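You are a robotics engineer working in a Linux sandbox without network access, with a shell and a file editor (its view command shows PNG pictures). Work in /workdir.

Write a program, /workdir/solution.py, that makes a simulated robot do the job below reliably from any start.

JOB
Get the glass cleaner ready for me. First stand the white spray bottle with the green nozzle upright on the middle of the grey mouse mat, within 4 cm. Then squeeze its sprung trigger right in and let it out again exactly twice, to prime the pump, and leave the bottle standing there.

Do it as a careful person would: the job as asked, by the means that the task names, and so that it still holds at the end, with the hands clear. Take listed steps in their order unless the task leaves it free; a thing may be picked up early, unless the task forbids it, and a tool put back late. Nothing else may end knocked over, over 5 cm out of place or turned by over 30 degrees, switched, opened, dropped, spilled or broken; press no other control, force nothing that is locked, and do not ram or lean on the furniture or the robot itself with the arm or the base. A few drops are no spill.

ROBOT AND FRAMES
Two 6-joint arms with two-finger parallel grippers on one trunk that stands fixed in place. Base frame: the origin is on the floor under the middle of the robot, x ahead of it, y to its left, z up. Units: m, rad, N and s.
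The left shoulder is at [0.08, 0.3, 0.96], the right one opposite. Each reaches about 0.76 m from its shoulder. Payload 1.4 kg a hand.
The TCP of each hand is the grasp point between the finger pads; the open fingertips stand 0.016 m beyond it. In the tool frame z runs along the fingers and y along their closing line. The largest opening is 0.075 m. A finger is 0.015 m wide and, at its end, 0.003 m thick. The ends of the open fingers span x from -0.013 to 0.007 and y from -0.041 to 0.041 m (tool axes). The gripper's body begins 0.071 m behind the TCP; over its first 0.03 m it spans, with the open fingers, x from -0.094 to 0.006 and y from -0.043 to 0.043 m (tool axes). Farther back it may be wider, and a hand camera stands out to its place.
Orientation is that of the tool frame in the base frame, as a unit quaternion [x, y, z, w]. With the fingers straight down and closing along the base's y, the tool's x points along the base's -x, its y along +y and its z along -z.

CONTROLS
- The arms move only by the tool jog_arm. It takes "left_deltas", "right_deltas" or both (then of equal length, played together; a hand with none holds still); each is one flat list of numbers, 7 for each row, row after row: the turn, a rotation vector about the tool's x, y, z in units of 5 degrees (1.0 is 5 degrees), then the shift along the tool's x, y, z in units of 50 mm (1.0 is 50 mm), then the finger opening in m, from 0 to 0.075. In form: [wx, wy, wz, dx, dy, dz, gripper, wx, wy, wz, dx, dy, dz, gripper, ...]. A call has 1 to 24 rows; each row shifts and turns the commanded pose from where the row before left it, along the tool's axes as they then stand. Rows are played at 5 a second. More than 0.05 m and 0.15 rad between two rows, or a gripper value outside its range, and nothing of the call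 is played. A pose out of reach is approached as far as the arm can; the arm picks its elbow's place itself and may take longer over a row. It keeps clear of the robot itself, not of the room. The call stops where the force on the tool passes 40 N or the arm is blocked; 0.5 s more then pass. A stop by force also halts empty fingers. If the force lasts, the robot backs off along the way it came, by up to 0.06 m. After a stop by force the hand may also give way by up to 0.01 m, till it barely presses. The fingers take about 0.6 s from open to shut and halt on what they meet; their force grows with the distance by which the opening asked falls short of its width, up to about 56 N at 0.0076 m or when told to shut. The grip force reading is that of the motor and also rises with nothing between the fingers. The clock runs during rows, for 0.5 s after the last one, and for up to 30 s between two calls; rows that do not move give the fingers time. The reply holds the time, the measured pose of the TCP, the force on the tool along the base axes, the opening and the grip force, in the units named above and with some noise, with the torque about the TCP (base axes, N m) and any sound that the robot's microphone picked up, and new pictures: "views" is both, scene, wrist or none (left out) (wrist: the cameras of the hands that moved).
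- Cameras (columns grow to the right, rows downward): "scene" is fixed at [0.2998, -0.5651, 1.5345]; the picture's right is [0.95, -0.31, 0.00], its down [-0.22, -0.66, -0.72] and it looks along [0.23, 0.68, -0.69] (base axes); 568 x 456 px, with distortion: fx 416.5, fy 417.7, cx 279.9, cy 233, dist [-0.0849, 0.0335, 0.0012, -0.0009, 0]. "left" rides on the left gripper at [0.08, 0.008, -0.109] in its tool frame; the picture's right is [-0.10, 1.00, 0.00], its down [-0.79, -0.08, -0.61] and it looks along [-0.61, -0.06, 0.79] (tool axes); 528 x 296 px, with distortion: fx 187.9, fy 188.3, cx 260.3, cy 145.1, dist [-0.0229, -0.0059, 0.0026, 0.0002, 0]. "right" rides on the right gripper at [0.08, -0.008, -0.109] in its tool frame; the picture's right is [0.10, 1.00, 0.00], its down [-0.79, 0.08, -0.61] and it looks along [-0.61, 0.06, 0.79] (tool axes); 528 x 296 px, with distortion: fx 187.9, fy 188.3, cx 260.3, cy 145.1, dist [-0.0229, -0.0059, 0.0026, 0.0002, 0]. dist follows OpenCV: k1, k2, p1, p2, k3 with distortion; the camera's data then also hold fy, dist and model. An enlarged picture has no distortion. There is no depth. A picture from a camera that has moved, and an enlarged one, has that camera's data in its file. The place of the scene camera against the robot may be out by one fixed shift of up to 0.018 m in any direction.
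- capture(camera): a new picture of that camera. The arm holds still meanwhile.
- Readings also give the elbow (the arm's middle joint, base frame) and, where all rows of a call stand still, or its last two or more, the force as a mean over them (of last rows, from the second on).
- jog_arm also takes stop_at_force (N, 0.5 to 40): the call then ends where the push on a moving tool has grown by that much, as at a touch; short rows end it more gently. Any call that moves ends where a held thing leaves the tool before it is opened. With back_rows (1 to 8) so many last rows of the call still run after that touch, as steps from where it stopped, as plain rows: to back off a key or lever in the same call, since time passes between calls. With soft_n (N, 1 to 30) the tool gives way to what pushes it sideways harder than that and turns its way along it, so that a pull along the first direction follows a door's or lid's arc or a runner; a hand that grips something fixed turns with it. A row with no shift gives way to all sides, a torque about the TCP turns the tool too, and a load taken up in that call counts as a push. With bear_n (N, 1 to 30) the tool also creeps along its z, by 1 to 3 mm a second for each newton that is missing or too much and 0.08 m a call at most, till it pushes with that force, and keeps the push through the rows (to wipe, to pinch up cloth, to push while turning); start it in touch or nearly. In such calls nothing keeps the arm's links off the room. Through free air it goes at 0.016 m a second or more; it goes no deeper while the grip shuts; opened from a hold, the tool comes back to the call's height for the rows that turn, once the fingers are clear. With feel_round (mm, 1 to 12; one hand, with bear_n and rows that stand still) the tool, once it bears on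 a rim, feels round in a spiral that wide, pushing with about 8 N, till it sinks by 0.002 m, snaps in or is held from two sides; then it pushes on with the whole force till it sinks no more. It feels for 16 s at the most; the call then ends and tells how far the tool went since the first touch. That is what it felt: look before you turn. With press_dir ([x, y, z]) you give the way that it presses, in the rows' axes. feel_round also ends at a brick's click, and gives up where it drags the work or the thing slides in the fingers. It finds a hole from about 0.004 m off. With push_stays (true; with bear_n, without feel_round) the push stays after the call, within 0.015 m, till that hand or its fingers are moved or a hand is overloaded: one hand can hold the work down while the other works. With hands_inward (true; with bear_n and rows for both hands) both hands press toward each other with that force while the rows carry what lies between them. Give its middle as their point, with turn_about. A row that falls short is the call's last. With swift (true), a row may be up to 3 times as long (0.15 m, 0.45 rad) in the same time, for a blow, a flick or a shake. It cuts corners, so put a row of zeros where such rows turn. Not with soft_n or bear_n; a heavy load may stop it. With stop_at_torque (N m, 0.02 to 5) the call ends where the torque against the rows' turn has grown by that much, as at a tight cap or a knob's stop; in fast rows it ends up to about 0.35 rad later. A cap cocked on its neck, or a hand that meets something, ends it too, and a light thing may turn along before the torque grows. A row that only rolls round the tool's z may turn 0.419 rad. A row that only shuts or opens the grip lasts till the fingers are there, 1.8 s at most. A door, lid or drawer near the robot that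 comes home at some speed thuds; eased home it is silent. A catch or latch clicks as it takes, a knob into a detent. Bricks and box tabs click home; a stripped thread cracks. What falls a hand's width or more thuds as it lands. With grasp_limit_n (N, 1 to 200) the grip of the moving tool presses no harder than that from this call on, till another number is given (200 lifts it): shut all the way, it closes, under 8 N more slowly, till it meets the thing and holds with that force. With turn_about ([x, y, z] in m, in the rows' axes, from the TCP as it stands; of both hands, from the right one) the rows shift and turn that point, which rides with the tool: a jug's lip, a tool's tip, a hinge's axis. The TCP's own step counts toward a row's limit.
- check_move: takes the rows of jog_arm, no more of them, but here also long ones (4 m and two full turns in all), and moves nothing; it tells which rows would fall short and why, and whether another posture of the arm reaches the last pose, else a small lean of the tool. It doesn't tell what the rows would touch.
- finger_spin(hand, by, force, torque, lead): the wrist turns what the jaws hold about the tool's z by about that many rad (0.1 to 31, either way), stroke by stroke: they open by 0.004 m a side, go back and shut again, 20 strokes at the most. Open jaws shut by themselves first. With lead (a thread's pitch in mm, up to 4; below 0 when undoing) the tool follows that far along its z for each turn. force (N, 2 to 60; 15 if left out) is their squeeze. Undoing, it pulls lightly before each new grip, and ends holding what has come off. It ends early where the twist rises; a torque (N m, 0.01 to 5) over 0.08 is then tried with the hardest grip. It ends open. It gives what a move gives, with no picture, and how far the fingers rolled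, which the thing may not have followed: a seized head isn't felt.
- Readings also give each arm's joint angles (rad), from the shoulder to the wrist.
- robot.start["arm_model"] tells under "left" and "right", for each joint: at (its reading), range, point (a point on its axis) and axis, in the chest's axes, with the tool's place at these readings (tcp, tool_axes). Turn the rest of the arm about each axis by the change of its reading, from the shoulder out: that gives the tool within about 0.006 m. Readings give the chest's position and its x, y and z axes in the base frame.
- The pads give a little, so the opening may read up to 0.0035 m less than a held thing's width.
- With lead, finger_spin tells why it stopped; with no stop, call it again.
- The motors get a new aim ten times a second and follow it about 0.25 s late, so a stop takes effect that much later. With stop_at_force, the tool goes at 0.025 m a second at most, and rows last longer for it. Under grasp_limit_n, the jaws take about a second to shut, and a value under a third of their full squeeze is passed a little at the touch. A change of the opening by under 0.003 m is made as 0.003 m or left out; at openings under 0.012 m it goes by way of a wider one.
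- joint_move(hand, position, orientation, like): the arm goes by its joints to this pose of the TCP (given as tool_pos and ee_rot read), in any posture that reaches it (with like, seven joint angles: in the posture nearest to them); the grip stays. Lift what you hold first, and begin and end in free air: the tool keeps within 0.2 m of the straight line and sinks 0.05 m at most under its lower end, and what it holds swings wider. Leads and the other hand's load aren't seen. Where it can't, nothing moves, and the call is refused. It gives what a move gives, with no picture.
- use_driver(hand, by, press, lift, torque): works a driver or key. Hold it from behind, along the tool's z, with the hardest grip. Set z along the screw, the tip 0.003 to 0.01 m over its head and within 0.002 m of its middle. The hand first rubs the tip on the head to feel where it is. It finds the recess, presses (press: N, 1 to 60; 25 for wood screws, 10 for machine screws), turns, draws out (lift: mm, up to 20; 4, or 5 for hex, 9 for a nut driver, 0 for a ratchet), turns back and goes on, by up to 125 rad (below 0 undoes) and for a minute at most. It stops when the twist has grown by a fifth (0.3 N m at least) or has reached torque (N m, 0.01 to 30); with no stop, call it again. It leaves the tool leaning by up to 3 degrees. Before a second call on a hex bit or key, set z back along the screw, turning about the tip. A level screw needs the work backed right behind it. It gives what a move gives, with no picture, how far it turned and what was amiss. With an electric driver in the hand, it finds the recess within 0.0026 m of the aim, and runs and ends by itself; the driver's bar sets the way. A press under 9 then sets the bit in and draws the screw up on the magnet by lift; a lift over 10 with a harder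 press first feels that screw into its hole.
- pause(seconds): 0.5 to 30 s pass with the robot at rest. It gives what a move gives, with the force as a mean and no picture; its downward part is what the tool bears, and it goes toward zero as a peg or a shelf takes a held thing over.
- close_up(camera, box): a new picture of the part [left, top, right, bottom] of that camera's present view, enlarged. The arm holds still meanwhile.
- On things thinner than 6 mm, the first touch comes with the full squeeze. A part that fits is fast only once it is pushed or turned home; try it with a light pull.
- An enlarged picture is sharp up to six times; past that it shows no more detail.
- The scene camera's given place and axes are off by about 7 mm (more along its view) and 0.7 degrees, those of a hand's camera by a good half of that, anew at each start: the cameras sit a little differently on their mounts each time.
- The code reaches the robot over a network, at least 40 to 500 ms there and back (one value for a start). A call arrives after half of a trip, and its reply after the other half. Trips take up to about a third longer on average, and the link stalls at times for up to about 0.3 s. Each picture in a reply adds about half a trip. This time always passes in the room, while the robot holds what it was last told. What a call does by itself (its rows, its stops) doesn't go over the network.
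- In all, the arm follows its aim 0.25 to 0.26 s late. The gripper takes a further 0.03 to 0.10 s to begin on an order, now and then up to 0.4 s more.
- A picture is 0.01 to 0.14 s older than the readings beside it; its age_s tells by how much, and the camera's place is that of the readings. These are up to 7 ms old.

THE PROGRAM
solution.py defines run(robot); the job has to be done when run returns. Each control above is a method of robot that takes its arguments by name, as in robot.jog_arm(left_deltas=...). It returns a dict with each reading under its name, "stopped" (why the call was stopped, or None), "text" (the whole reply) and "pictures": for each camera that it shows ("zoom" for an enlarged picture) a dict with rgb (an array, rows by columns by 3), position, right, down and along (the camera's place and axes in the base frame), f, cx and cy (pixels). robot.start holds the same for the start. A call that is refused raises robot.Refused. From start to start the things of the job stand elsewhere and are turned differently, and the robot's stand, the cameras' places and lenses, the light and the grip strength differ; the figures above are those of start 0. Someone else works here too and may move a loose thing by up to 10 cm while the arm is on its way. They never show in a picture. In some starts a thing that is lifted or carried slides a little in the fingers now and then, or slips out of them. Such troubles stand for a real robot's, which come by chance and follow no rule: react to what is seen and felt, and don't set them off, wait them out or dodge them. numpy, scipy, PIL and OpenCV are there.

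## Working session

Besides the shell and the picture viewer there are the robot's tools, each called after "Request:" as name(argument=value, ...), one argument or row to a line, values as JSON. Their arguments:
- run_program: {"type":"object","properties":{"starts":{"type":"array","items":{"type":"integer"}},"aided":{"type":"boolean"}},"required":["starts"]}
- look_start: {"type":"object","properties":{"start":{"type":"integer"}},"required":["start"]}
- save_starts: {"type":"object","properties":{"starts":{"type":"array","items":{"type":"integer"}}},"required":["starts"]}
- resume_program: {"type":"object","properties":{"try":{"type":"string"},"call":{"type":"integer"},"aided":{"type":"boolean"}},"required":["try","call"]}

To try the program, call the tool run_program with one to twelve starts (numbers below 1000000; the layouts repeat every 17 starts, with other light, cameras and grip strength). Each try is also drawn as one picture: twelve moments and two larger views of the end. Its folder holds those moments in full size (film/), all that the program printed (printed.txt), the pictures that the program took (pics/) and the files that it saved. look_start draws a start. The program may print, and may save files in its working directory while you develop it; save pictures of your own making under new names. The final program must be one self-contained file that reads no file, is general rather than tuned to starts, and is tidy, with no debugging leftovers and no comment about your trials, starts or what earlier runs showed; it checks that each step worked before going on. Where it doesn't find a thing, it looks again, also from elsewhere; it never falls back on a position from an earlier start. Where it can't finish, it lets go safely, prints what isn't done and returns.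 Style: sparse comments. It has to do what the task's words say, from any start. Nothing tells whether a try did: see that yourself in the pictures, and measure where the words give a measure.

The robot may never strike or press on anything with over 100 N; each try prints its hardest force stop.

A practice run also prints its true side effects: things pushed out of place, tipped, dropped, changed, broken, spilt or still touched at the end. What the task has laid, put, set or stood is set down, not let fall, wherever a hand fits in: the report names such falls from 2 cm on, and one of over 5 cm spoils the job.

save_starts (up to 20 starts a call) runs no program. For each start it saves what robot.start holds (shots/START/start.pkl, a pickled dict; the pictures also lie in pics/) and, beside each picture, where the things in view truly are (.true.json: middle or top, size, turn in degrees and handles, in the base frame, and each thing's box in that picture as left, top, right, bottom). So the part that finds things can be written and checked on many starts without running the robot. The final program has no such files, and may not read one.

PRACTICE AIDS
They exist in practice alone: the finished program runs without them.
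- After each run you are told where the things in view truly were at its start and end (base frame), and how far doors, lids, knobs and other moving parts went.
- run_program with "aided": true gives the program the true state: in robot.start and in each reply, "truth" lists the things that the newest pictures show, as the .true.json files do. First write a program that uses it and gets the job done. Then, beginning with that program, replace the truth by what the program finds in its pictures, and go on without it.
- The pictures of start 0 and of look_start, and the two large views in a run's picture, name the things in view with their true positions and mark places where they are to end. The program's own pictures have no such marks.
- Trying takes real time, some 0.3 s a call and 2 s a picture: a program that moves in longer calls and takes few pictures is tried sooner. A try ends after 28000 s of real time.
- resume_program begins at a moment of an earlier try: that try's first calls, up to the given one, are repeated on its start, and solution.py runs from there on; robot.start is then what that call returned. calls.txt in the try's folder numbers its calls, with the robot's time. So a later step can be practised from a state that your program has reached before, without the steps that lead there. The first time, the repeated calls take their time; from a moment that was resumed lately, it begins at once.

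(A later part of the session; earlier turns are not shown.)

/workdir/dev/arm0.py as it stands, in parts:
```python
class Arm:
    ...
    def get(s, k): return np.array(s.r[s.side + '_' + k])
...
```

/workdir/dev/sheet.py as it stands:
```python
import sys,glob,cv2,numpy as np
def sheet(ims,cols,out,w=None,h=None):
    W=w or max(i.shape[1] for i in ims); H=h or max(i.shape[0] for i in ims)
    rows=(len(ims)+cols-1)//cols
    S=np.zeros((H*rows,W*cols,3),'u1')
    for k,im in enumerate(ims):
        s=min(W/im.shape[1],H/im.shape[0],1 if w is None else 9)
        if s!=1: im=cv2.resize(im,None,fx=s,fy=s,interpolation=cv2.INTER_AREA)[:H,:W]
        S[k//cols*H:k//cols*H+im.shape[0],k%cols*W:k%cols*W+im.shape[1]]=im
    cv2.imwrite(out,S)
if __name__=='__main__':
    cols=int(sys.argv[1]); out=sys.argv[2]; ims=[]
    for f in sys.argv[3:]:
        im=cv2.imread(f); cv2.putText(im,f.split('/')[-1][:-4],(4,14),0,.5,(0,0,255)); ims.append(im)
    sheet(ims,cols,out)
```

View /workdir/pics/a.png

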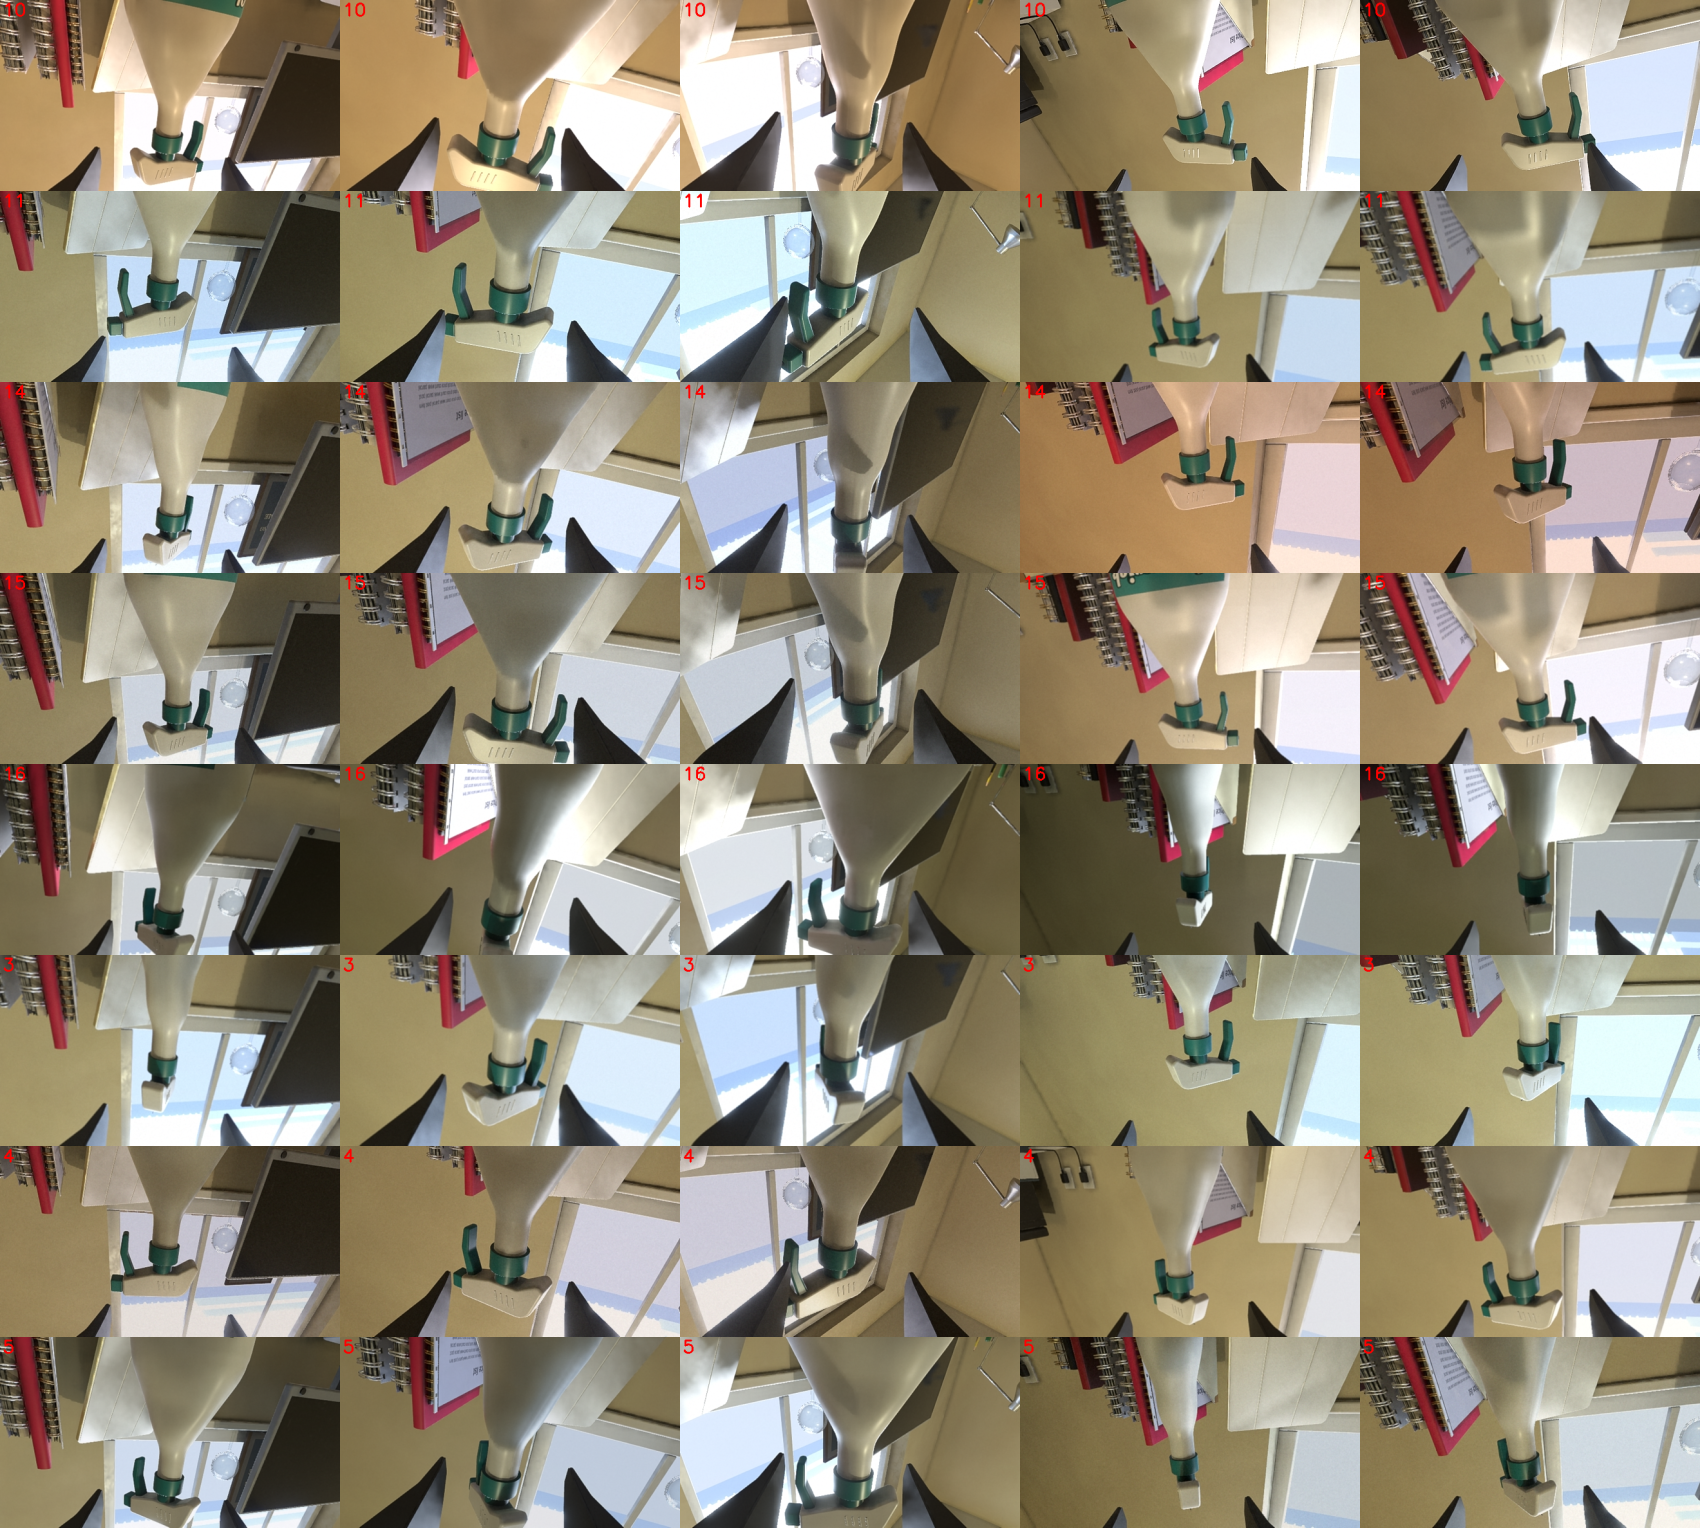

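View /workdir/pics/b.png

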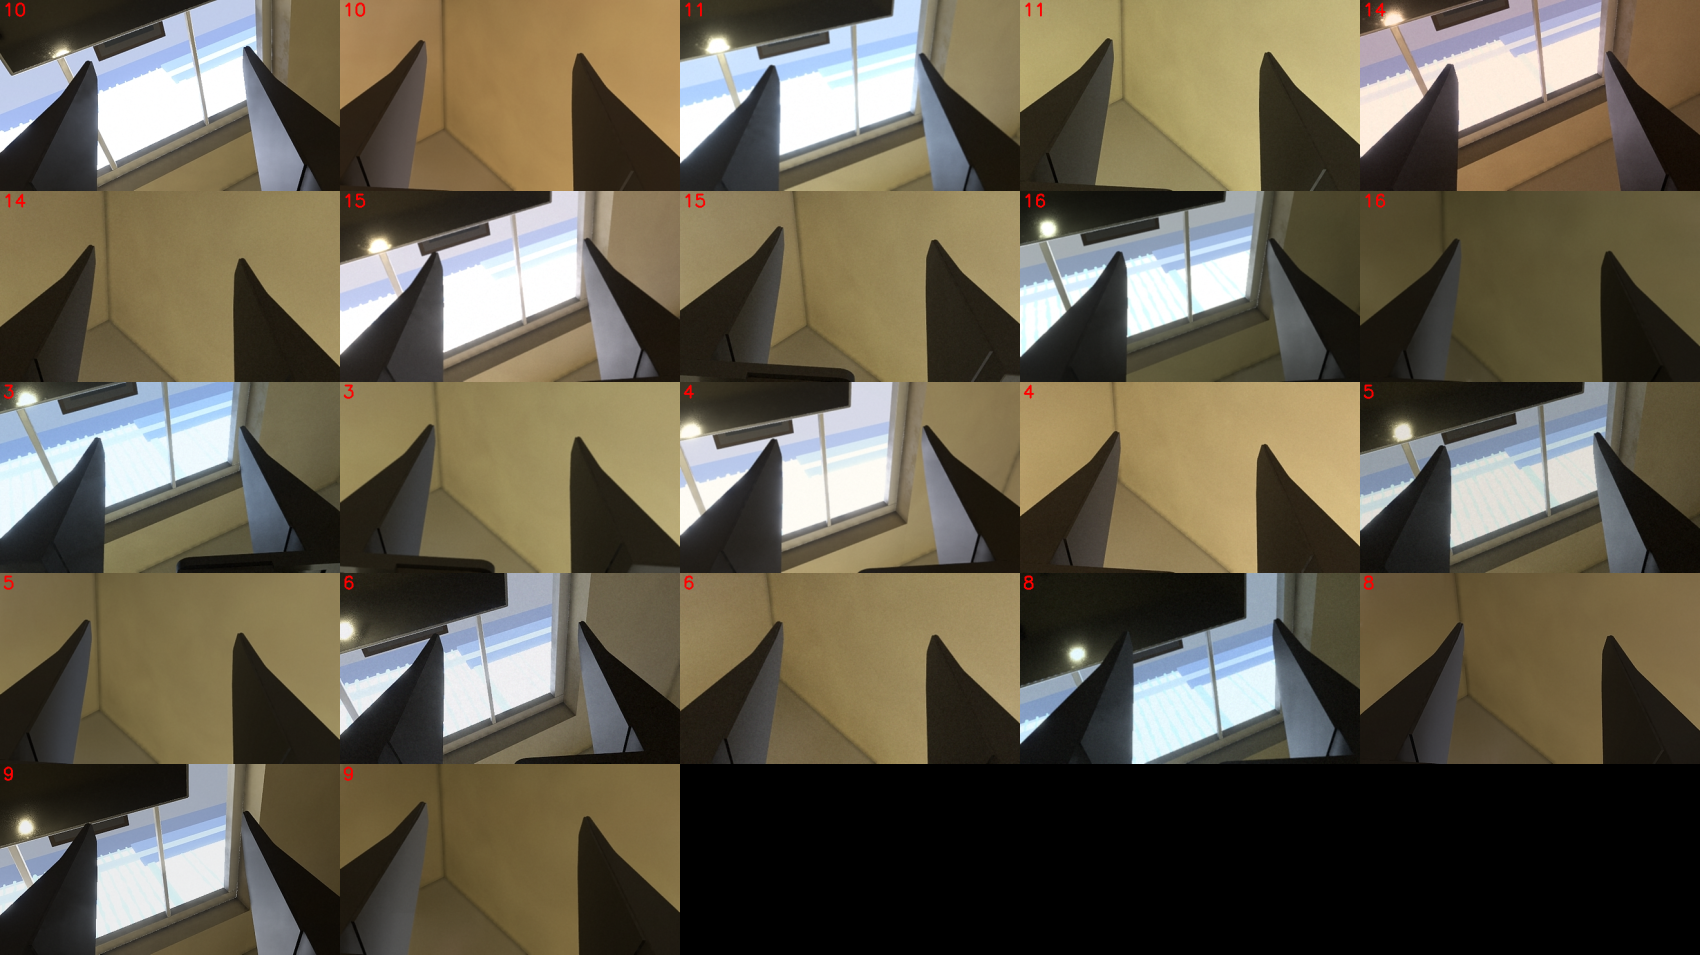

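View /workdir/pics/c.png

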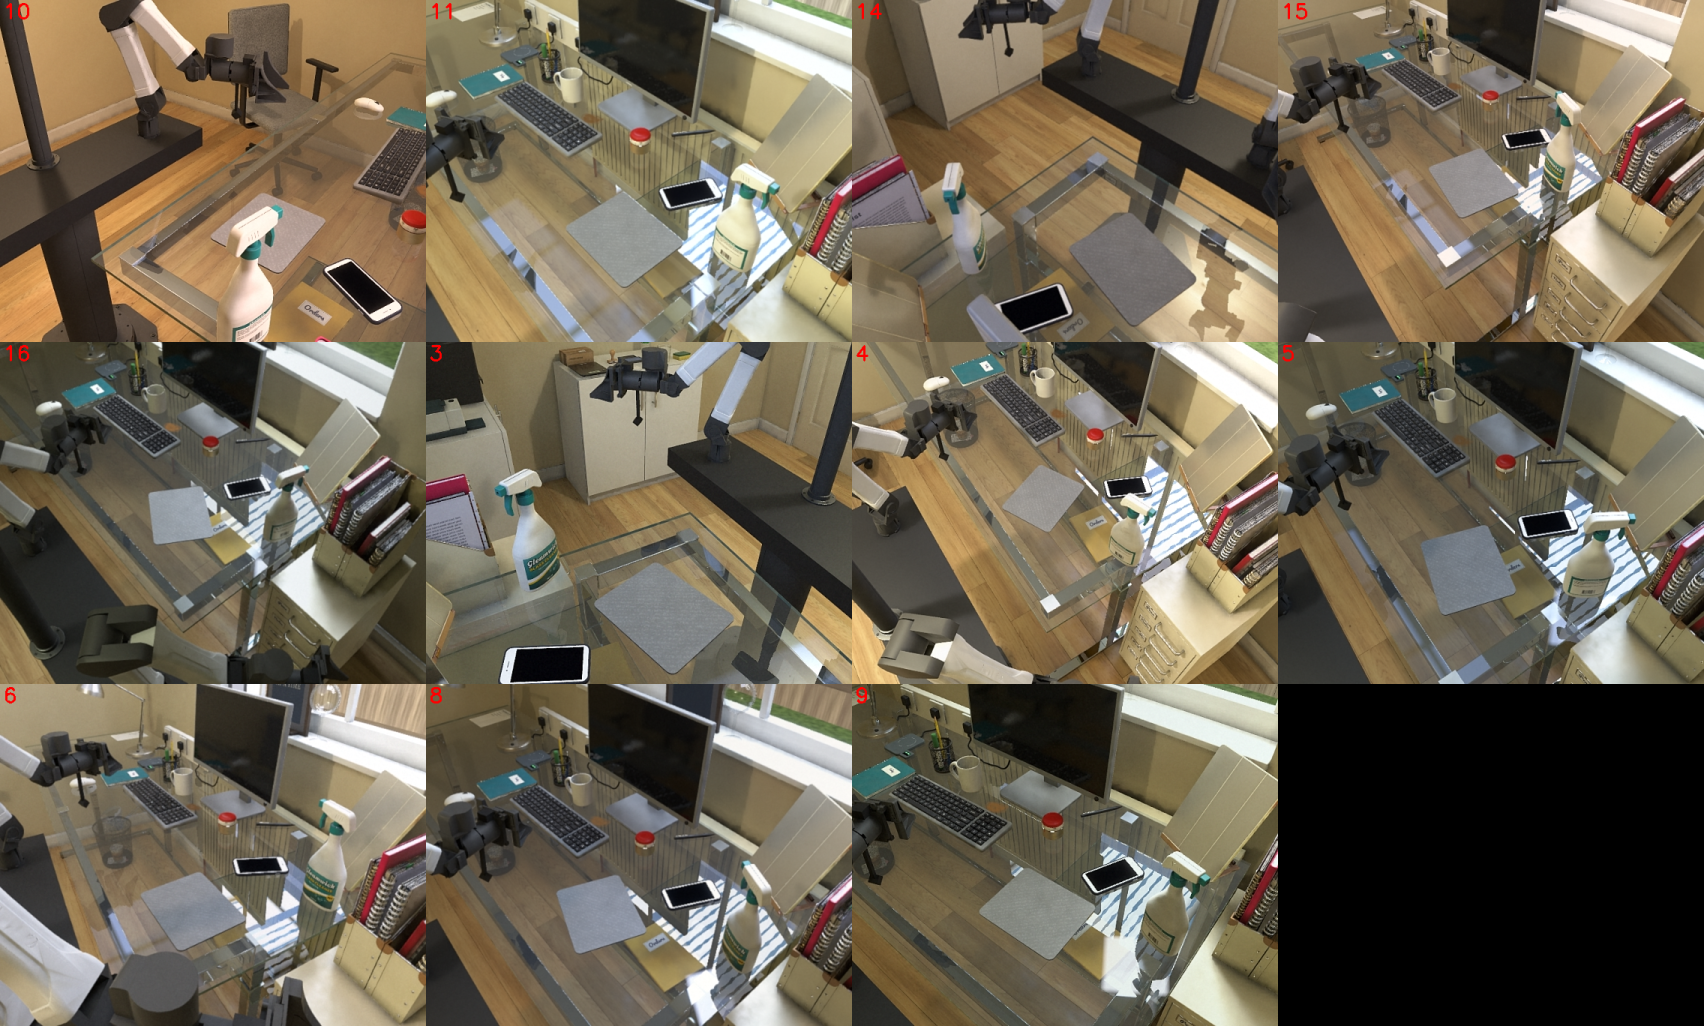

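View /workdir/runs/005_start6/film.png

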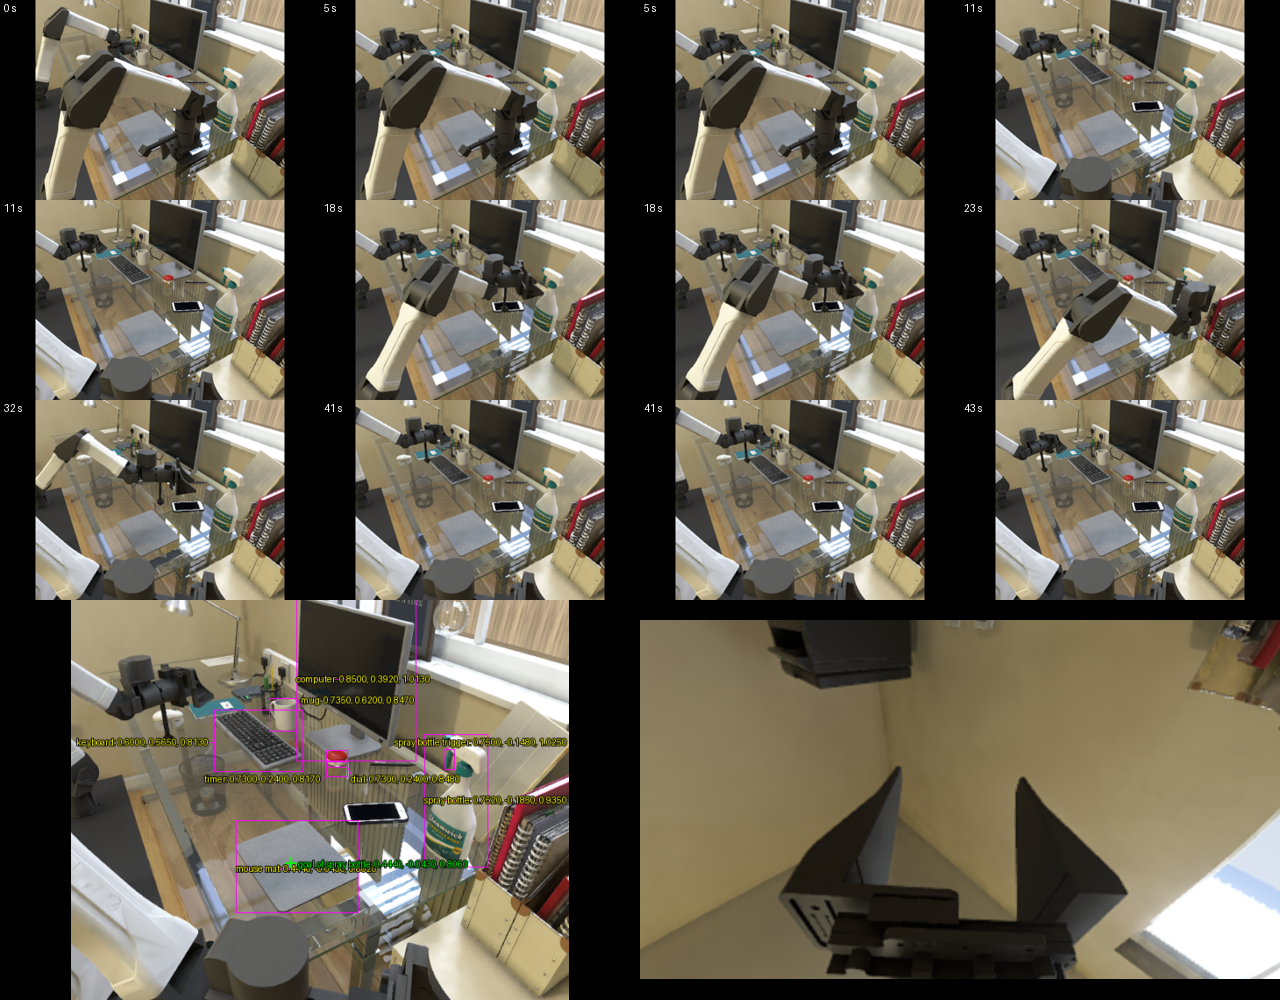

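```bash
cd /workdir; mkdir -p src; cat > src/00_head.py <<'EOF'
"""Stand the spray bottle on the mouse mat and prime its pump with two squeezes."""
from functools import lru_cache

import cv2
import numpy as np
from scipy.spatial import ConvexHull
from scipy.spatial.transform import Rotation

MM = 0.001
DEG = np.pi / 180
DESK = 0.80
MAT_SIZE = np.array([0.23, 0.19])
MAT_TOP = DESK + 0.003
OPEN = 0.075


class Trouble(Exception):
    """A step did not work."""


# ---------------------------------------------------------------- geometry

def rot(vector):
    return cv2.Rodrigues(np.asarray(vector, float))[0]


def rotvec(R):
    return Rotation.from_matrix(R).as_rotvec()


def frame(R=np.eye(3), p=(0, 0, 0)):
    T = np.eye(4)
    T[:3, :3], T[:3, 3] = R, p
    return T


def inverse(T):
    return frame(T[:3, :3].T, -T[:3, :3].T @ T[:3, 3])


def apply(T, points):
    return np.asarray(points) @ T[:3, :3].T + T[:3, 3]


def shifted(T, offset):
    return frame(T[:3, :3], T[:3, 3] + offset)


def unit(v):
    return v / (np.linalg.norm(v, axis=-1, keepdims=True) + 1e-12)


def wrap(angle):
    return (angle + np.pi) % (2 * np.pi) - np.pi


def heading(v):
    return np.arctan2(v[1], v[0])


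def gap(a, b):
    return float(np.hypot(a[0] - b[0], a[1] - b[1]))


EOF
cat > src/10_view.py <<'EOF'
# ---------------------------------------------------------------- pictures

def camera_pose(picture):
    axes = np.array([picture["right"], picture["down"], picture["along"]]).T
    return frame(Rotation.from_matrix(axes).as_matrix(), picture["position"])


class View:
    """A picture without distortion, with the camera's pose."""

    def __init__(self, picture, pose=None):
        self.f = np.array([picture["f"], picture.get("fy", picture["f"])], float)
        self.centre = np.array([picture["cx"], picture["cy"]], float)
        self.pose = camera_pose(picture) if pose is None else pose
        self.eye = self.pose[:3, 3]
        rgb = np.asarray(picture["rgb"], np.uint8)
        if picture.get("dist") is not None:
            K = np.array([[self.f[0], 0, self.centre[0]], [0, self.f[1], self.centre[1]], [0, 0, 1]])
            rgb = cv2.undistort(rgb, K, np.asarray(picture["dist"], float))
        self.size = np.array(rgb.shape[1::-1])
        self.rgb = cv2.GaussianBlur(rgb.astype(np.float32), (0, 0), 0.7)
        r, g, b = cv2.split(self.rgb)
        green = np.clip(((g - r) / (g + r + 14) - 0.08) / 0.16, 0, 1)
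        self.teal = green * np.clip((b + 4) / (g + 4) * 5 - 2.2, 0, 1) * np.clip(7.2 - (b + 4) / (g + 4) * 5, 0, 1)

    def project(self, points):
        local = apply(inverse(self.pose), points)
        return self.centre + self.f * local[..., :2] / np.maximum(local[..., 2:], 1e-3)

    def rays(self, pixels):
        flat = (np.asarray(pixels, float) - self.centre) / self.f
        return unit(np.concatenate([flat, np.ones_like(flat[..., :1])], -1) @ self.pose[:3, :3].T)

    def scale(self, point):
        """Pixels per metre at a point."""
        return self.f[0] / max(apply(inverse(self.pose), point)[2], 0.02)

    def shows(self, pixels):
        return np.all((pixels > 2) & (pixels < self.size - 3), axis=-1)


def sample(image, pixels):
    return cv2.remap(image, pixels.astype(np.float32), None, cv2.INTER_LINEAR, borderMode=cv2.BORDER_REPLICATE)


def find_edges(view, pixels, normals, teal_side, reach):
    """Offset along each normal to the best edge, and how clear that edge is (0 to 1)."""
    steps = np.arange(-reach - 3, reach + 4)
    line = pixels[:, None] + steps[:, None] * normals[:, None]
    colour, teal = sample(view.rgb, line), sample(view.teal, line)
    change = np.linalg.norm(colour[:, 4:-2] - colour[:, 2:-4], axis=-1)
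    contrast = change / (colour[:, 3:-3].mean(-1) + 25)
    fall = np.clip((teal[:, :-6] - teal[:, 6:]) * teal_side[:, None], 0, 1)
    strength = np.where(teal_side[:, None] != 0, fall * np.tanh(contrast * 4), np.tanh(contrast * 5))
    padded = np.pad(change, ((0, 0), (1, 1)), constant_values=np.inf)
    peak = (change >= padded[:, :-2]) & (change > padded[:, 2:])
    score = strength * peak * np.exp(-0.7 * (steps[3:-3] / reach) ** 2)
    rows, best = np.arange(len(pixels)), np.clip(score.argmax(1), 1, 2 * reach - 1)
    a, b, c = (change[rows, best + k] for k in (-1, 0, 1))
    fine = np.clip(0.5 * (c - a) / np.maximum(2 * b - a - c, 1e-3), -0.5, 0.5)
    return best - reach + fine, (strength * peak)[rows, best]


def fit_edges(view, outline, pose, prior, about, spread, reaches):
    """Move a model until its outline lies on the picture's edges; returns the pose and the share that fits."""
    share = 0.0
    for reach in reaches:
        points, normals, teal_side, weight = outline(pose)
        if len(points) < 12:
            return pose, 0.0
        pixels = view.project(apply(pose, points))
        offsets, clarity = find_edges(view, pixels, normals, teal_side, reach)
        targets = pixels + offsets[:, None] * normals
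        for _ in range(4):
            world, pivot = apply(pose, points), apply(pose, about)
            pixels = view.project(world)
            miss = ((targets - pixels) * normals).sum(1)
            slope = np.stack([((view.project(world + 1e-5 * e) - pixels) * normals).sum(1) for e in np.eye(3)], 1) / 1e-5
            J = np.hstack([slope, np.cross(world - pivot, slope)])
            w = 0.3 * weight * clarity / (1 + (miss / (0.25 * reach)) ** 2) / max(1.0, 0.1 * reach) ** 2
            drift = np.r_[apply(prior, about) - pivot, rotvec(prior[:3, :3] @ pose[:3, :3].T)]
            step = np.linalg.solve((J.T * w) @ J + np.diag(spread ** -2.0), (J.T * w) @ miss + drift / spread ** 2)
            R = rot(step[3:]) @ pose[:3, :3]
            pose = frame(R, pivot + step[:3] - R @ about)
        share = np.average(clarity / (1 + (miss / 1.5) ** 4), weights=weight)
    return pose, share


EOF
cat > src/20_bottle.py <<'EOF'
# ---------------------------------------------------------------- the bottle
# Its frame: origin under the neck, x the way the nozzle points, z up.

COLLAR = np.array([0, 0, 0.216])
PIVOT = np.array([0.0355, 0, 0.248])
STROKE = 20 * DEG


class Solid:
    """A convex part; edges of weight 0 only hide what lies behind."""

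    def __init__(self, points, teal=False, weight=1.0):
        hull = ConvexHull(points)
        self.points, self.teal, self.weight = points[hull.vertices], teal, weight
        self.planes = np.unique(hull.equations.round(6), axis=0)


def rings(*levels):
    t = np.arange(24) * np.pi / 12
    return MM * np.vstack([np.c_[a * np.cos(t), b * np.sin(t), np.full(24, h)] for h, a, b in levels])


def slab(profile, half, bevel):
    profile = np.array(profile, float)
    along = unit(np.roll(profile, -1, 0) - profile)
    inner = profile + 1.4 * bevel * unit(along - np.roll(along, 1, 0))
    layers = [(profile, half - bevel), (profile, bevel - half), (inner, half), (inner, -half)]
    return MM * np.vstack([np.c_[p[:, 0], np.full(len(p), y), p[:, 1]] for p, y in layers])


#PARTS
def parts_from(P, pull=0.0):
    hinge = frame(p=PIVOT) @ frame(rot([0, pull, 0])) @ frame(p=-PIVOT)
    g = lambda *names: [(P[n + 'u'], P[n + 'h']) for n in names]
    return [
        Solid(rings((P['c0'], P['cr'], P['cr']), (P['c1'], P['cr'], P['cr'])), teal=True),
        Solid(rings((P['c1'], P['sr'], P['sr']), (241, P['sr'], P['sr'])), teal=True, weight=0.5),
        Solid(apply(hinge, slab(g('t0', 't1', 'k1', 'k0'), P['tw'], 0.6)), teal=True),
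        Solid(apply(hinge, slab(g('k0', 'k1') + [(P['p1'], 246), (P['p0'], 244)], P['tw'], 0.6)), teal=True),
        Solid(slab([(45, P['n0']), (P['nu'], P['n0']), (P['nu'], P['n1']), (45, P['n1'])], P['nw'], 0.6), teal=True),
        Solid(slab(g('a', 'b', 'c', 'd', 'e', 'f', 'g'), P['hw'], P['hb']), weight=0.6),
        Solid(slab(g('a', 'g', 'i', 'j'), P['hw'], P['hb']), weight=0.6),
        Solid(rings((P['e0'], P['er'], P['er']), (P['c0'], P['er'], P['er'])), weight=0.6),
        Solid(rings((P['s0'], P['sa0'], P['sb0']), (P['s1'], P['sa1'], P['sb1']), (P['e0'], P['er'], P['er'])), weight=0.3),
        Solid(rings((0, 53, 29), (100, 53, 29), (P['s0'], P['sa0'], P['sb0'])), weight=0.0),
    ]
PARAMS = dict(c0=207, c1=225, cr=16.5, sr=11, t0u=39.5, t0h=198, t1u=44.5, t1h=198, k1u=47, k1h=217, k0u=40, k0h=217, p1=39, p0=32, tw=6,
    n0=251, n1=266, nu=58.5, nw=7.5, au=-14, ah=239, bu=13, bh=239, cu=45, ch=248, du=45, dh=269, eu=-24, eh=267, fu=-30, fh=262, gu=-32, gh=256,
    iu=-39, ih=231, ju=-33, jh=227, hw=12, hb=1.5, e0=182, er=13, s0=118, sa0=47, sb0=27, s1=150, sa1=30, sb1=20)
import json, os
if os.path.exists('/workdir/dev/params.json'): PARAMS.update(json.load(open('/workdir/dev/params.json')))
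@lru_cache(None)
def bottle_parts(pull=0.0):
    return parts_from(PARAMS, pull)
#END


def first_hit(parts, view, pose, pixels):
    """Index of the part seen at each pixel, or -1."""
    eye = apply(inverse(pose), view.eye)
    rays = (view.rays(pixels) @ pose[:3, :3]).astype(np.float32)
    nearest, index = np.full(rays.shape[:-1], np.inf), np.full(rays.shape[:-1], -1)
    for i, part in enumerate(parts):
        planes = part.planes.astype(np.float32)
        rate = rays @ planes[:, :3].T + np.float32(1e-9)
        t = -(planes[:, :3] @ eye + planes[:, 3]).astype(np.float32) / rate
        enter, leave = np.where(rate < 0, t, 0).max(-1), np.where(rate > 0, t, np.inf).min(-1)
        hit = (enter < leave) & (enter < nearest)
        nearest[hit], index[hit] = enter[hit], i
    return index


def teal_parts(parts):
    return np.array([part.teal for part in parts] + [False])


def silhouette(parts, view, pose):
    """Model points on the visible outlines, with their normals, teal side and weight."""
    scale = view.scale(apply(pose, COLLAR))
    points, normals, owner = [], [], []
    for i, part in enumerate(parts):
        if not part.weight:
            continue
        pixels = view.project(apply(pose, part.points))
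        ring = cv2.convexHull(pixels.astype(np.float32), returnPoints=False).ravel()
        ring = np.r_[ring, ring[0]]
        sides = np.diff(pixels[ring], axis=0)
        run = np.r_[0, np.cumsum(np.linalg.norm(sides, axis=1))]
        spacing = max(1.5, 1.6 * MM * scale)
        at = np.arange(spacing / 2, run[-1], spacing)
        k = np.searchsorted(run, at) - 1
        t = ((at - run[k]) / (run[k + 1] - run[k]))[:, None]
        points.append(part.points[ring[k]] * (1 - t) + part.points[ring[k + 1]] * t)
        normals.append(unit(sides[k])[:, ::-1] * [1, -1])
        owner.append(np.full(len(at), i))
    points, normals, owner = np.vstack(points), np.vstack(normals), np.concatenate(owner)
    pixels = view.project(apply(pose, points))
    inner, outer = first_hit(parts, view, pose, np.stack([pixels - s * scale * MM * normals for s in (0.5, -1.0)]))
    teal = teal_parts(parts)
    teal_side = teal[inner].astype(int) - teal[outer]
    keep = (inner == owner) & ((teal_side != 0) | (outer < 0)) & view.shows(pixels)
    weight = np.array([part.weight for part in parts])[owner]
    return points[keep], normals[keep], teal_side[keep], weight[keep]


def head_patch(view, pose, margin=0):
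    """A grid of pixels, about 2.5 mm apart, that covers the head."""
    collar = apply(pose, COLLAR)
    step = 2.5 * MM * view.scale(collar)
    ticks = np.arange(-30 - margin, 31 + margin) * step
    return view.project(collar) + np.stack(np.meshgrid(ticks, ticks), -1), step


def teal_overlap(parts, view, pose):
    grid, _ = head_patch(view, pose)
    shown = view.shows(grid)
    model, seen = teal_parts(parts)[first_hit(parts, view, pose, grid)] * shown, sample(view.teal, grid) * shown
    return 2 * (model * seen).sum() / (model.sum() + seen.sum() + 5)


def refine_bottle(view, pose, prior, spread, parts, rough=True):
    """Fit the bottle to the picture; returns its pose and a mark from 0 to 1."""
    scale = view.scale(apply(pose, COLLAR))
    reaches = [max(3, int(r * MM * scale)) for r in ((6, 6, 4, 4, 2.5, 2.5, 1.5, 1.5) if rough else (3, 2, 1.5, 1.5))]
    pose, share = fit_edges(view, lambda T: silhouette(parts, view, T), pose, prior, COLLAR, spread, reaches)
    return pose, (share + teal_overlap(parts, view, pose)) / 2


def upright(collar, yaw):
    return frame(rot([0, 0, yaw]), collar - COLLAR)


def match_head(view, collar, yaws, zooms):
    """Coarse guesses, best first, for a bottle whose collar is near a point."""
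    parts = bottle_parts()
    teal = teal_parts(parts)
    grid, _ = head_patch(view, upright(collar, 0))
    wide, step = head_patch(view, upright(collar, 0), margin=7)
    middle = view.project(collar)
    blurred = cv2.GaussianBlur(view.teal, (0, 0), 0.5 * step)
    seen = [sample(blurred, middle + (wide - middle) * zoom) for zoom in zooms]
    guesses = []
    for yaw in yaws:
        model = teal[first_hit(parts, view, upright(collar, yaw), grid)].astype(np.float32)
        model = cv2.GaussianBlur(model, (0, 0), 0.6)
        for zoom, patch in zip(zooms, seen):
            _, mark, _, at = cv2.minMaxLoc(cv2.matchTemplate(patch, model, cv2.TM_CCORR_NORMED))
            ray = view.rays(middle + (np.array(at) - 7) * step * zoom)
            guesses.append((mark, upright(view.eye + ray * np.linalg.norm(collar - view.eye) / zoom, yaw)))
    return sorted(guesses, key=lambda g: -g[0])


def teal_blobs(view):
    """The thickest spot of each teal patch, with its radius, biggest first."""
    mask = (view.teal > 0.45).astype(np.uint8)
    count, labels = cv2.connectedComponents(mask)
    depth = cv2.distanceTransform(cv2.morphologyEx(mask, cv2.MORPH_CLOSE, np.ones((3, 3), np.uint8)), cv2.DIST_L2, 5)
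    blobs = []
    for i in range(1, count):
        here = np.where(labels == i, depth, 0)
        blobs.append((np.argwhere(here > 0.95 * here.max())[0, ::-1].astype(float), float(here.max())))
    return sorted((b for b in blobs if b[1] > 1.8), key=lambda b: -b[1])


def best_bottle(view, collars, zooms, spread):
    yaws = np.arange(-180, 180, 15) * DEG
    guesses = sorted((g for c in collars for g in match_head(view, c, yaws, zooms)), key=lambda g: -g[0])
    picked = []
    for mark, pose in guesses:
        if mark > 0.75 * guesses[0][0] and len(picked) < 5 and all(
                abs(wrap(heading(pose[:, 0]) - heading(p[:, 0]))) > 20 * DEG or gap(pose[:, 3], p[:, 3]) > 0.06
                for p in picked):
            picked.append(pose)
    fits = [refine_bottle(view, pose, pose, spread, bottle_parts()) for pose in picked]
    return max(fits, key=lambda fit: fit[1], default=(None, 0.0))


def on_desk(point):
    return 0.25 < point[0] < 0.95 and abs(point[1]) < 0.65


def bottle_from_afar(view):
    """The standing bottle in a picture of the scene camera."""
    collars = []
    for pixel, radius in teal_blobs(view):
        ray = view.rays(pixel)
        collar = view.eye + ray * (DESK + COLLAR[2] - view.eye[2]) / min(ray[2], -0.05)
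        if on_desk(collar) and 5 * MM < radius / view.scale(collar) < 22 * MM:
            collars.append(collar)
    return best_bottle(view, collars[:8], [1.0], np.array([0.05, 0.05, 0.002, DEG, DEG, 1]))


NEAR_SPREAD = np.array([0.05, 0.05, 0.05, 4 * DEG, 4 * DEG, 1])


def bottle_from_near(view):
    """The standing bottle in a picture of a hand's camera."""
    collars = []
    for pixel, radius in teal_blobs(view)[:3]:
        ray = view.rays(pixel)
        collar = view.eye + ray * view.f[0] * 0.012 / radius / (ray @ view.pose[:3, 2])
        if abs(collar[2] - DESK - COLLAR[2]) < 0.09 and np.linalg.norm(collar - view.eye) < 0.7:
            collars.append(collar)
    return best_bottle(view, collars, [0.7, 0.8, 0.9, 1.0, 1.12, 1.25], NEAR_SPREAD)


EOF
cat > dev/lib.py <<'EOF'
import glob,pickle,json,time,sys
exec(''.join(open(f).read() for f in sorted(glob.glob('/workdir/src/*.py'))))
from sheet import sheet
np.set_printoptions(precision=3,suppress=True,linewidth=170)
def truth_pose(b):
    nz=np.radians(b['yaw']+180); n=np.array([np.cos(nz),np.sin(nz),0]); p=np.array(b['centre'])-0.003*n; p[2]-=.135
    return frame(rot([0,0,nz]),p)
def draw(view,pose,parts=None,half=None,out=340,flip=False):
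    im=np.clip(255*(view.rgb/255)**.8,0,255).astype('u1')[...,::-1].copy()
    if pose is None: return cv2.resize(im,(out,out))
    c=apply(pose,COLLAR); half=half or 0.075*view.scale(c); m=view.project(c); k=out/(2*half)
    A=np.array([[k,0,out/2-k*m[0]],[0,k,out/2-k*m[1]]]); im=cv2.warpAffine(im,A,(out,out),flags=cv2.INTER_CUBIC)
    P,N,S,W=silhouette(parts or bottle_parts(),view,pose)
    for p,s in zip(view.project(apply(pose,P)),S):
        q=(p-m)*k+out/2; cv2.circle(im,(int(q[0]*16),int(q[1]*16)),12,(0,0,255) if s else (255,0,255),-1,cv2.LINE_AA,4)
    return im[::-1,::-1].copy() if flip else im
def logs(tag):
    for f in sorted(glob.glob('/workdir/runs/005_*/log.pkl')):
        d=pickle.load(open(f,'rb'))
        for e in d['log']:
            if e['tag']==tag: yield f.split('/')[3][9:],e,d
def shots():
    for i in sorted(int(p.split('/')[-1]) for p in glob.glob('/workdir/shots/*')):
        s=pickle.load(open(f'/workdir/shots/{i}/start.pkl','rb')); T={}
        for c in ['scene','left','right']:
            for t in json.load(open(f'/workdir/shots/{i}/pics/000_{c}.true.json'))['things']: T.setdefault(t['name'],t)
        yield i,s,T
def perr(pose,true):
    return np.r_[(apply(pose,COLLAR)-apply(true,COLLAR))*1000,np.degrees(rotvec(pose[:3,:3]@true[:3,:3].T))]
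EOF
cat > dev/t_near.py <<'EOF'
from lib import *
ims=[];fits=[];marks=[];E=[];cre=[]
for n,e,d in logs('near'):
    v=View(e['pic']); t=time.process_time(); pose,mark=bottle_from_near(v); true=truth_pose(d['truth']['spray bottle'])
    er=perr(pose,true) if pose is not None else np.full(6,np.nan); E.append(er); marks.append(mark)
    if not (mark>.7 and abs(er[5])<9): print(n,e['side'],'%.2f'%mark,er.round(1),'%.1fs'%(time.process_time()-t))
    ims.append(draw(v,pose,flip=True,out=280)); fits.append((e['pic'],pose,true,'near'))
    cre.append(np.abs((inverse(e['T'])@v.pose)[:3,3])*1000)
E=np.array(E); print('mean',np.nanmean(E,0),'std',np.nanstd(E,0),'marks',np.percentile(marks,[0,10,50,90]),'mount',np.mean(cre,0),np.std(cre,0))
sheet(ims[::3],6,'../pics/a.png')
for n,e,d in logs('scenez'):
    v=View(e['pic']); pose,mark=bottle_from_afar(v); true=truth_pose(d['truth']['spray bottle'])
    print(n,'%.2f'%mark,perr(pose,true).round(1)); fits.append((e['pic'],pose,true,'far'))
pickle.dump(fits,open('fits.pkl','wb'))
EOF
cd dev; time python3 t_near.py
```

```text
10 right 0.00 [nan nan nan nan nan nan] 0.0s
10 right 0.00 [nan nan nan nan nan nan] 0.0s
10 right 0.00 [nan nan nan nan nan nan] 0.0s
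10 left 0.69 [-6.2  2.1  6.7 -4.5  4.5  0.8] 0.9s
10 left 0.55 [ -0.    3.7   7.9  -4.6  -1.5 -94.4] 0.9s
11 right 0.63 [ 10.5  -4.2 -16.7   1.    5.1  -3.3] 1.0s
11 right 0.46 [145.  -14.4  56.2  -0.5  -3.1 -61.9] 1.4s
11 right 0.45 [30.6 18.9  1.4 -1.1  0.5  5.9] 1.5s
11 left 0.69 [-1.8 -8.6 26.6  1.  -2.8 -0.8] 1.0s
11 left 0.00 [nan nan nan nan nan nan] 0.0s
14 right 0.00 [nan nan nan nan nan nan] 0.0s
14 right 0.00 [nan nan nan nan nan nan] 0.0s
14 right 0.00 [nan nan nan nan nan nan] 0.0s
14 left 0.53 [ 78.3 -22.3 -17.2  -2.3  -0.6  23.6] 1.0s
14 left 0.51 [76.4  1.  -5.9  1.9  1.2  9.3] 1.6s
15 right 0.00 [nan nan nan nan nan nan] 0.0s
15 right 0.00 [nan nan nan nan nan nan] 0.0s
15 left 0.00 [nan nan nan nan nan nan] 0.0s
15 left 0.00 [nan nan nan nan nan nan] 0.0s
16 right 0.00 [nan nan nan nan nan nan] 0.0s
16 right 0.47 [-10.9   4.9  26.5   2.3  -2.6  -2. ] 0.9s
16 left 0.65 [16.3 -1.9 10.6 -0.6 -0.4  2.8] 0.9s
3 right 0.59 [ 19.1  -2.3  -0.4  -1.1   7.1 -10.3] 0.9s
3 right 0.49 [365.3 -29.7 115.9  -0.2   0.  153.5] 0.9s
3 right 0.00 [nan nan nan nan nan nan] 0.0s
3 left 0.68 [34.1 -2.  -8.9  3.7  2.8  0.9] 0.7s
4 right 0.65 [14.5 -2.3 -5.1  0.7  1.9 -4.6] 0.7s
4 right 0.46 [23.6 -8.4 10.1  2.   2.5 57.4] 0.7s
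4 right 0.44 [ 44.3  36.5  24.6   3.   -1.  124.7] 0.7s
4 left 0.62 [ -5.8 -23.   31.5  -0.8  -4.2   1.2] 0.6s
4 left 0.00 [nan nan nan nan nan nan] 0.0s
5 right 0.00 [nan nan nan nan nan nan] 0.0s
5 right 0.00 [nan nan nan nan nan nan] 0.0s
5 left 0.69 [ -4.2 -10.9  15.2  -0.1   1.1   0.3] 1.0s
5 left 0.63 [ 12.  -12.8  21.6  -0.2   0.6  -0.9] 0.8s
6 right 0.59 [ 6.2  5.2 -0.8 -1.4 -0.7  1.6] 0.9s
6 right 0.00 [nan nan nan nan nan nan] 0.0s
6 right 0.49 [ 2.8  3.6  1.8 -1.1 -0.3  0.4] 0.8s
6 left 0.00 [nan nan nan nan nan nan] 0.0s
8 right 0.00 [nan nan nan nan nan nan] 0.0s
8 right 0.00 [nan nan nan nan nan nan] 0.0s
8 left 0.00 [nan nan nan nan nan nan] 0.0s
8 left 0.36 [  91.4   10.5  -87.9   -3.3    6.7 -112.2] 1.0s
9 right 0.66 [-6.5 -0.7  0.9  0.9  1.6  0.1] 0.9s
9 right 0.51 [-3.4 -1.5 -0.9  6.9  1.6 85.3] 1.0s
9 right 0.38 [ 45.6  38.7  43.8  -0.6   0.2 149.5] 0.9s
9 left 0.00 [nan nan nan nan nan nan] 0.0s
mean [29.933 -0.842 12.427  0.348  0.257  9.73 ] std [68.385 13.763 30.832  2.521  2.879 53.68 ] marks [0.    0.    0.463 0.726] mount [ 81.3     7.894 109.429] [0.366 0.508 0.501]
10 0.67 [ -2.5 -10.9   5.9   1.1   1.5   0.2]
11 0.65 [  6.6 -13.3  -3.   -1.1  -1.2   0.9]
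14 0.73 [-3.8 -0.5  0.7 -0.  -0.9 -0.5]
15 0.67 [-24.1  -0.7   0.3   0.7  -2.6  -0.3]
16 0.60 [-15.3   6.3   1.9   0.3  -0.4   1.3]
3 0.66 [ 3.2 21.5 -4.2 -0.8 -0.8  1.3]
4 0.66 [-2.1  8.   2.9  0.5 -1.2  0.9]
5 0.59 [  3.3 -11.7   1.8   1.4  -1.4   2.4]
6 0.71 [ 9.1 -2.7 -2.9  1.1 -1.5 -1.8]
8 0.67 [ -6.8 -16.2   1.6   0.4  -1.6  -1.1]
9 0.63 [ 8.1 -8.6  0.1 -0.5 -1.5  0.3]
real	0m44.114s
user	0m43.336s
sys	0m0.251s
```

View /workdir/pics/a.png

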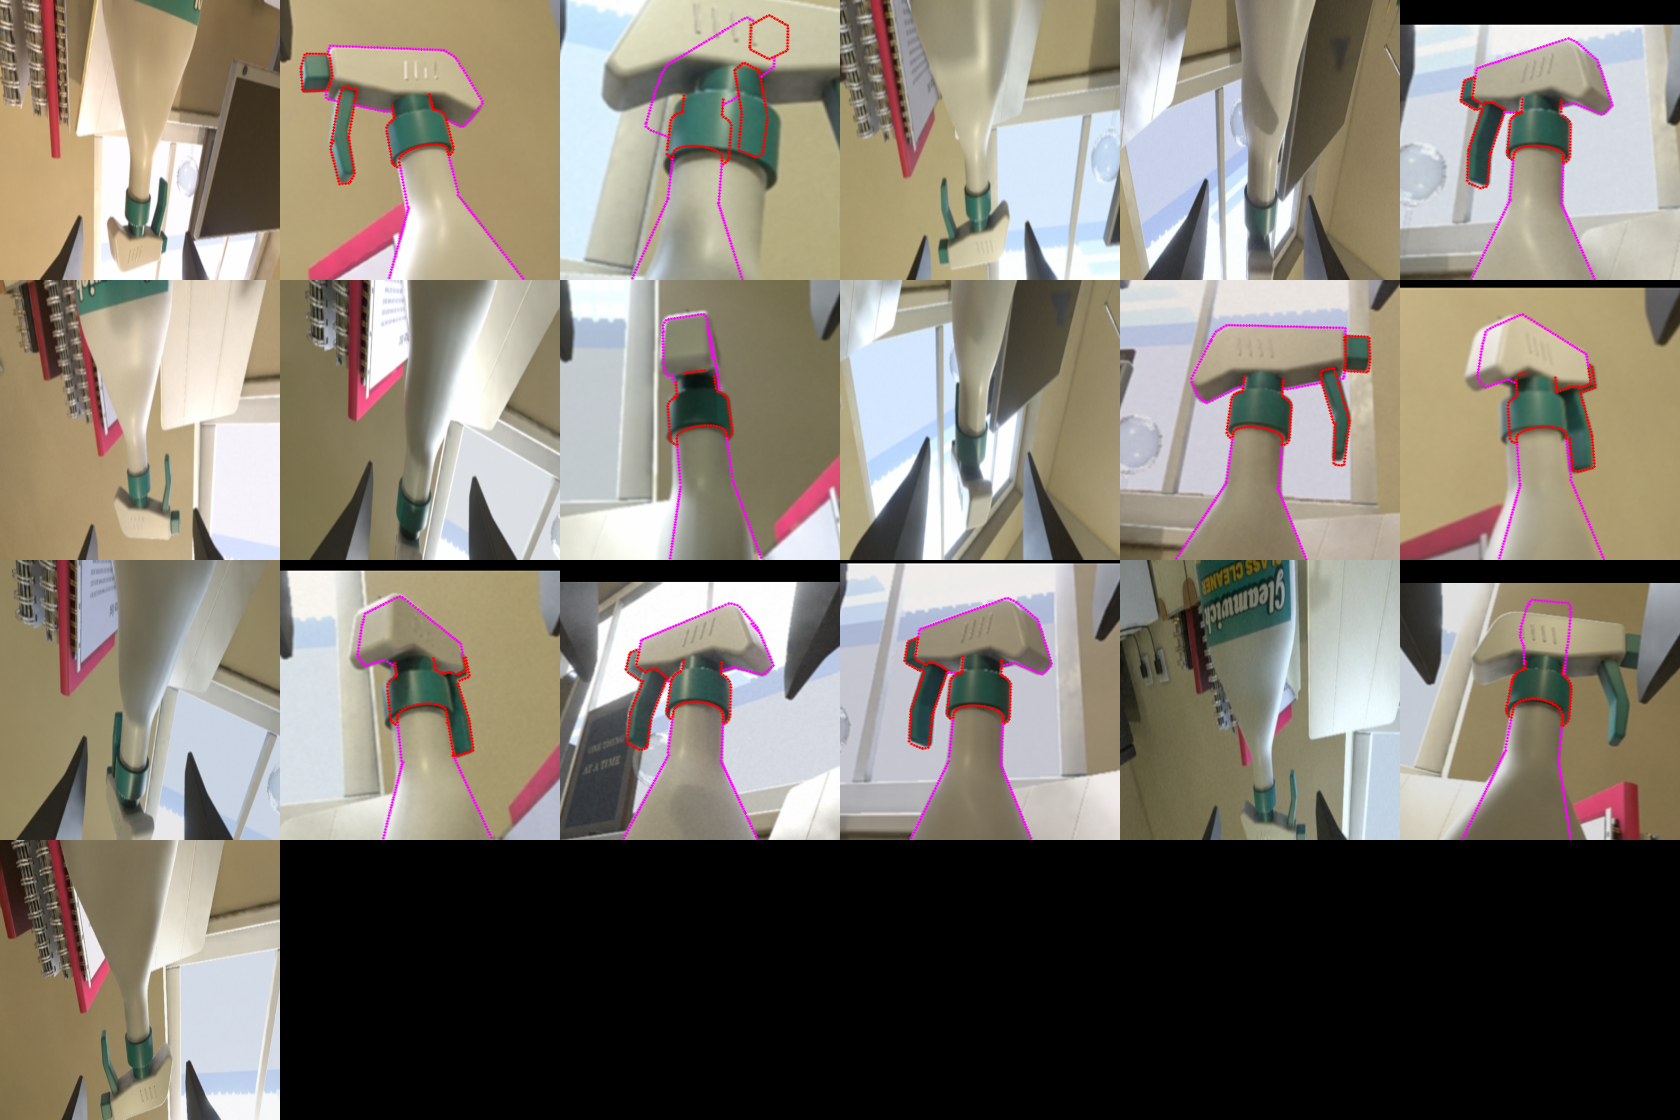

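```bash
cd /workdir/dev; cat > t_teal.py <<'EOF'
from lib import *
ims=[]
L=list(logs('near'))
for n,e,d in L[1::4]:
    v=View(e['pic']); r,g,b=cv2.split(v.rgb)
    x=(g-r)/(g+r+14)
    ims.append(np.hstack([v.rgb[...,::-1].astype('u1'),cv2.cvtColor((v.teal*255).astype('u1'),8),cv2.applyColorMap(np.clip((x+.15)/.5*255,0,255).astype('u1'),cv2.COLORMAP_TURBO)]))
sheet(ims,2,'../pics/a.png',840,157)
EOF
python3 t_teal.py
```

```text
(no output)
```

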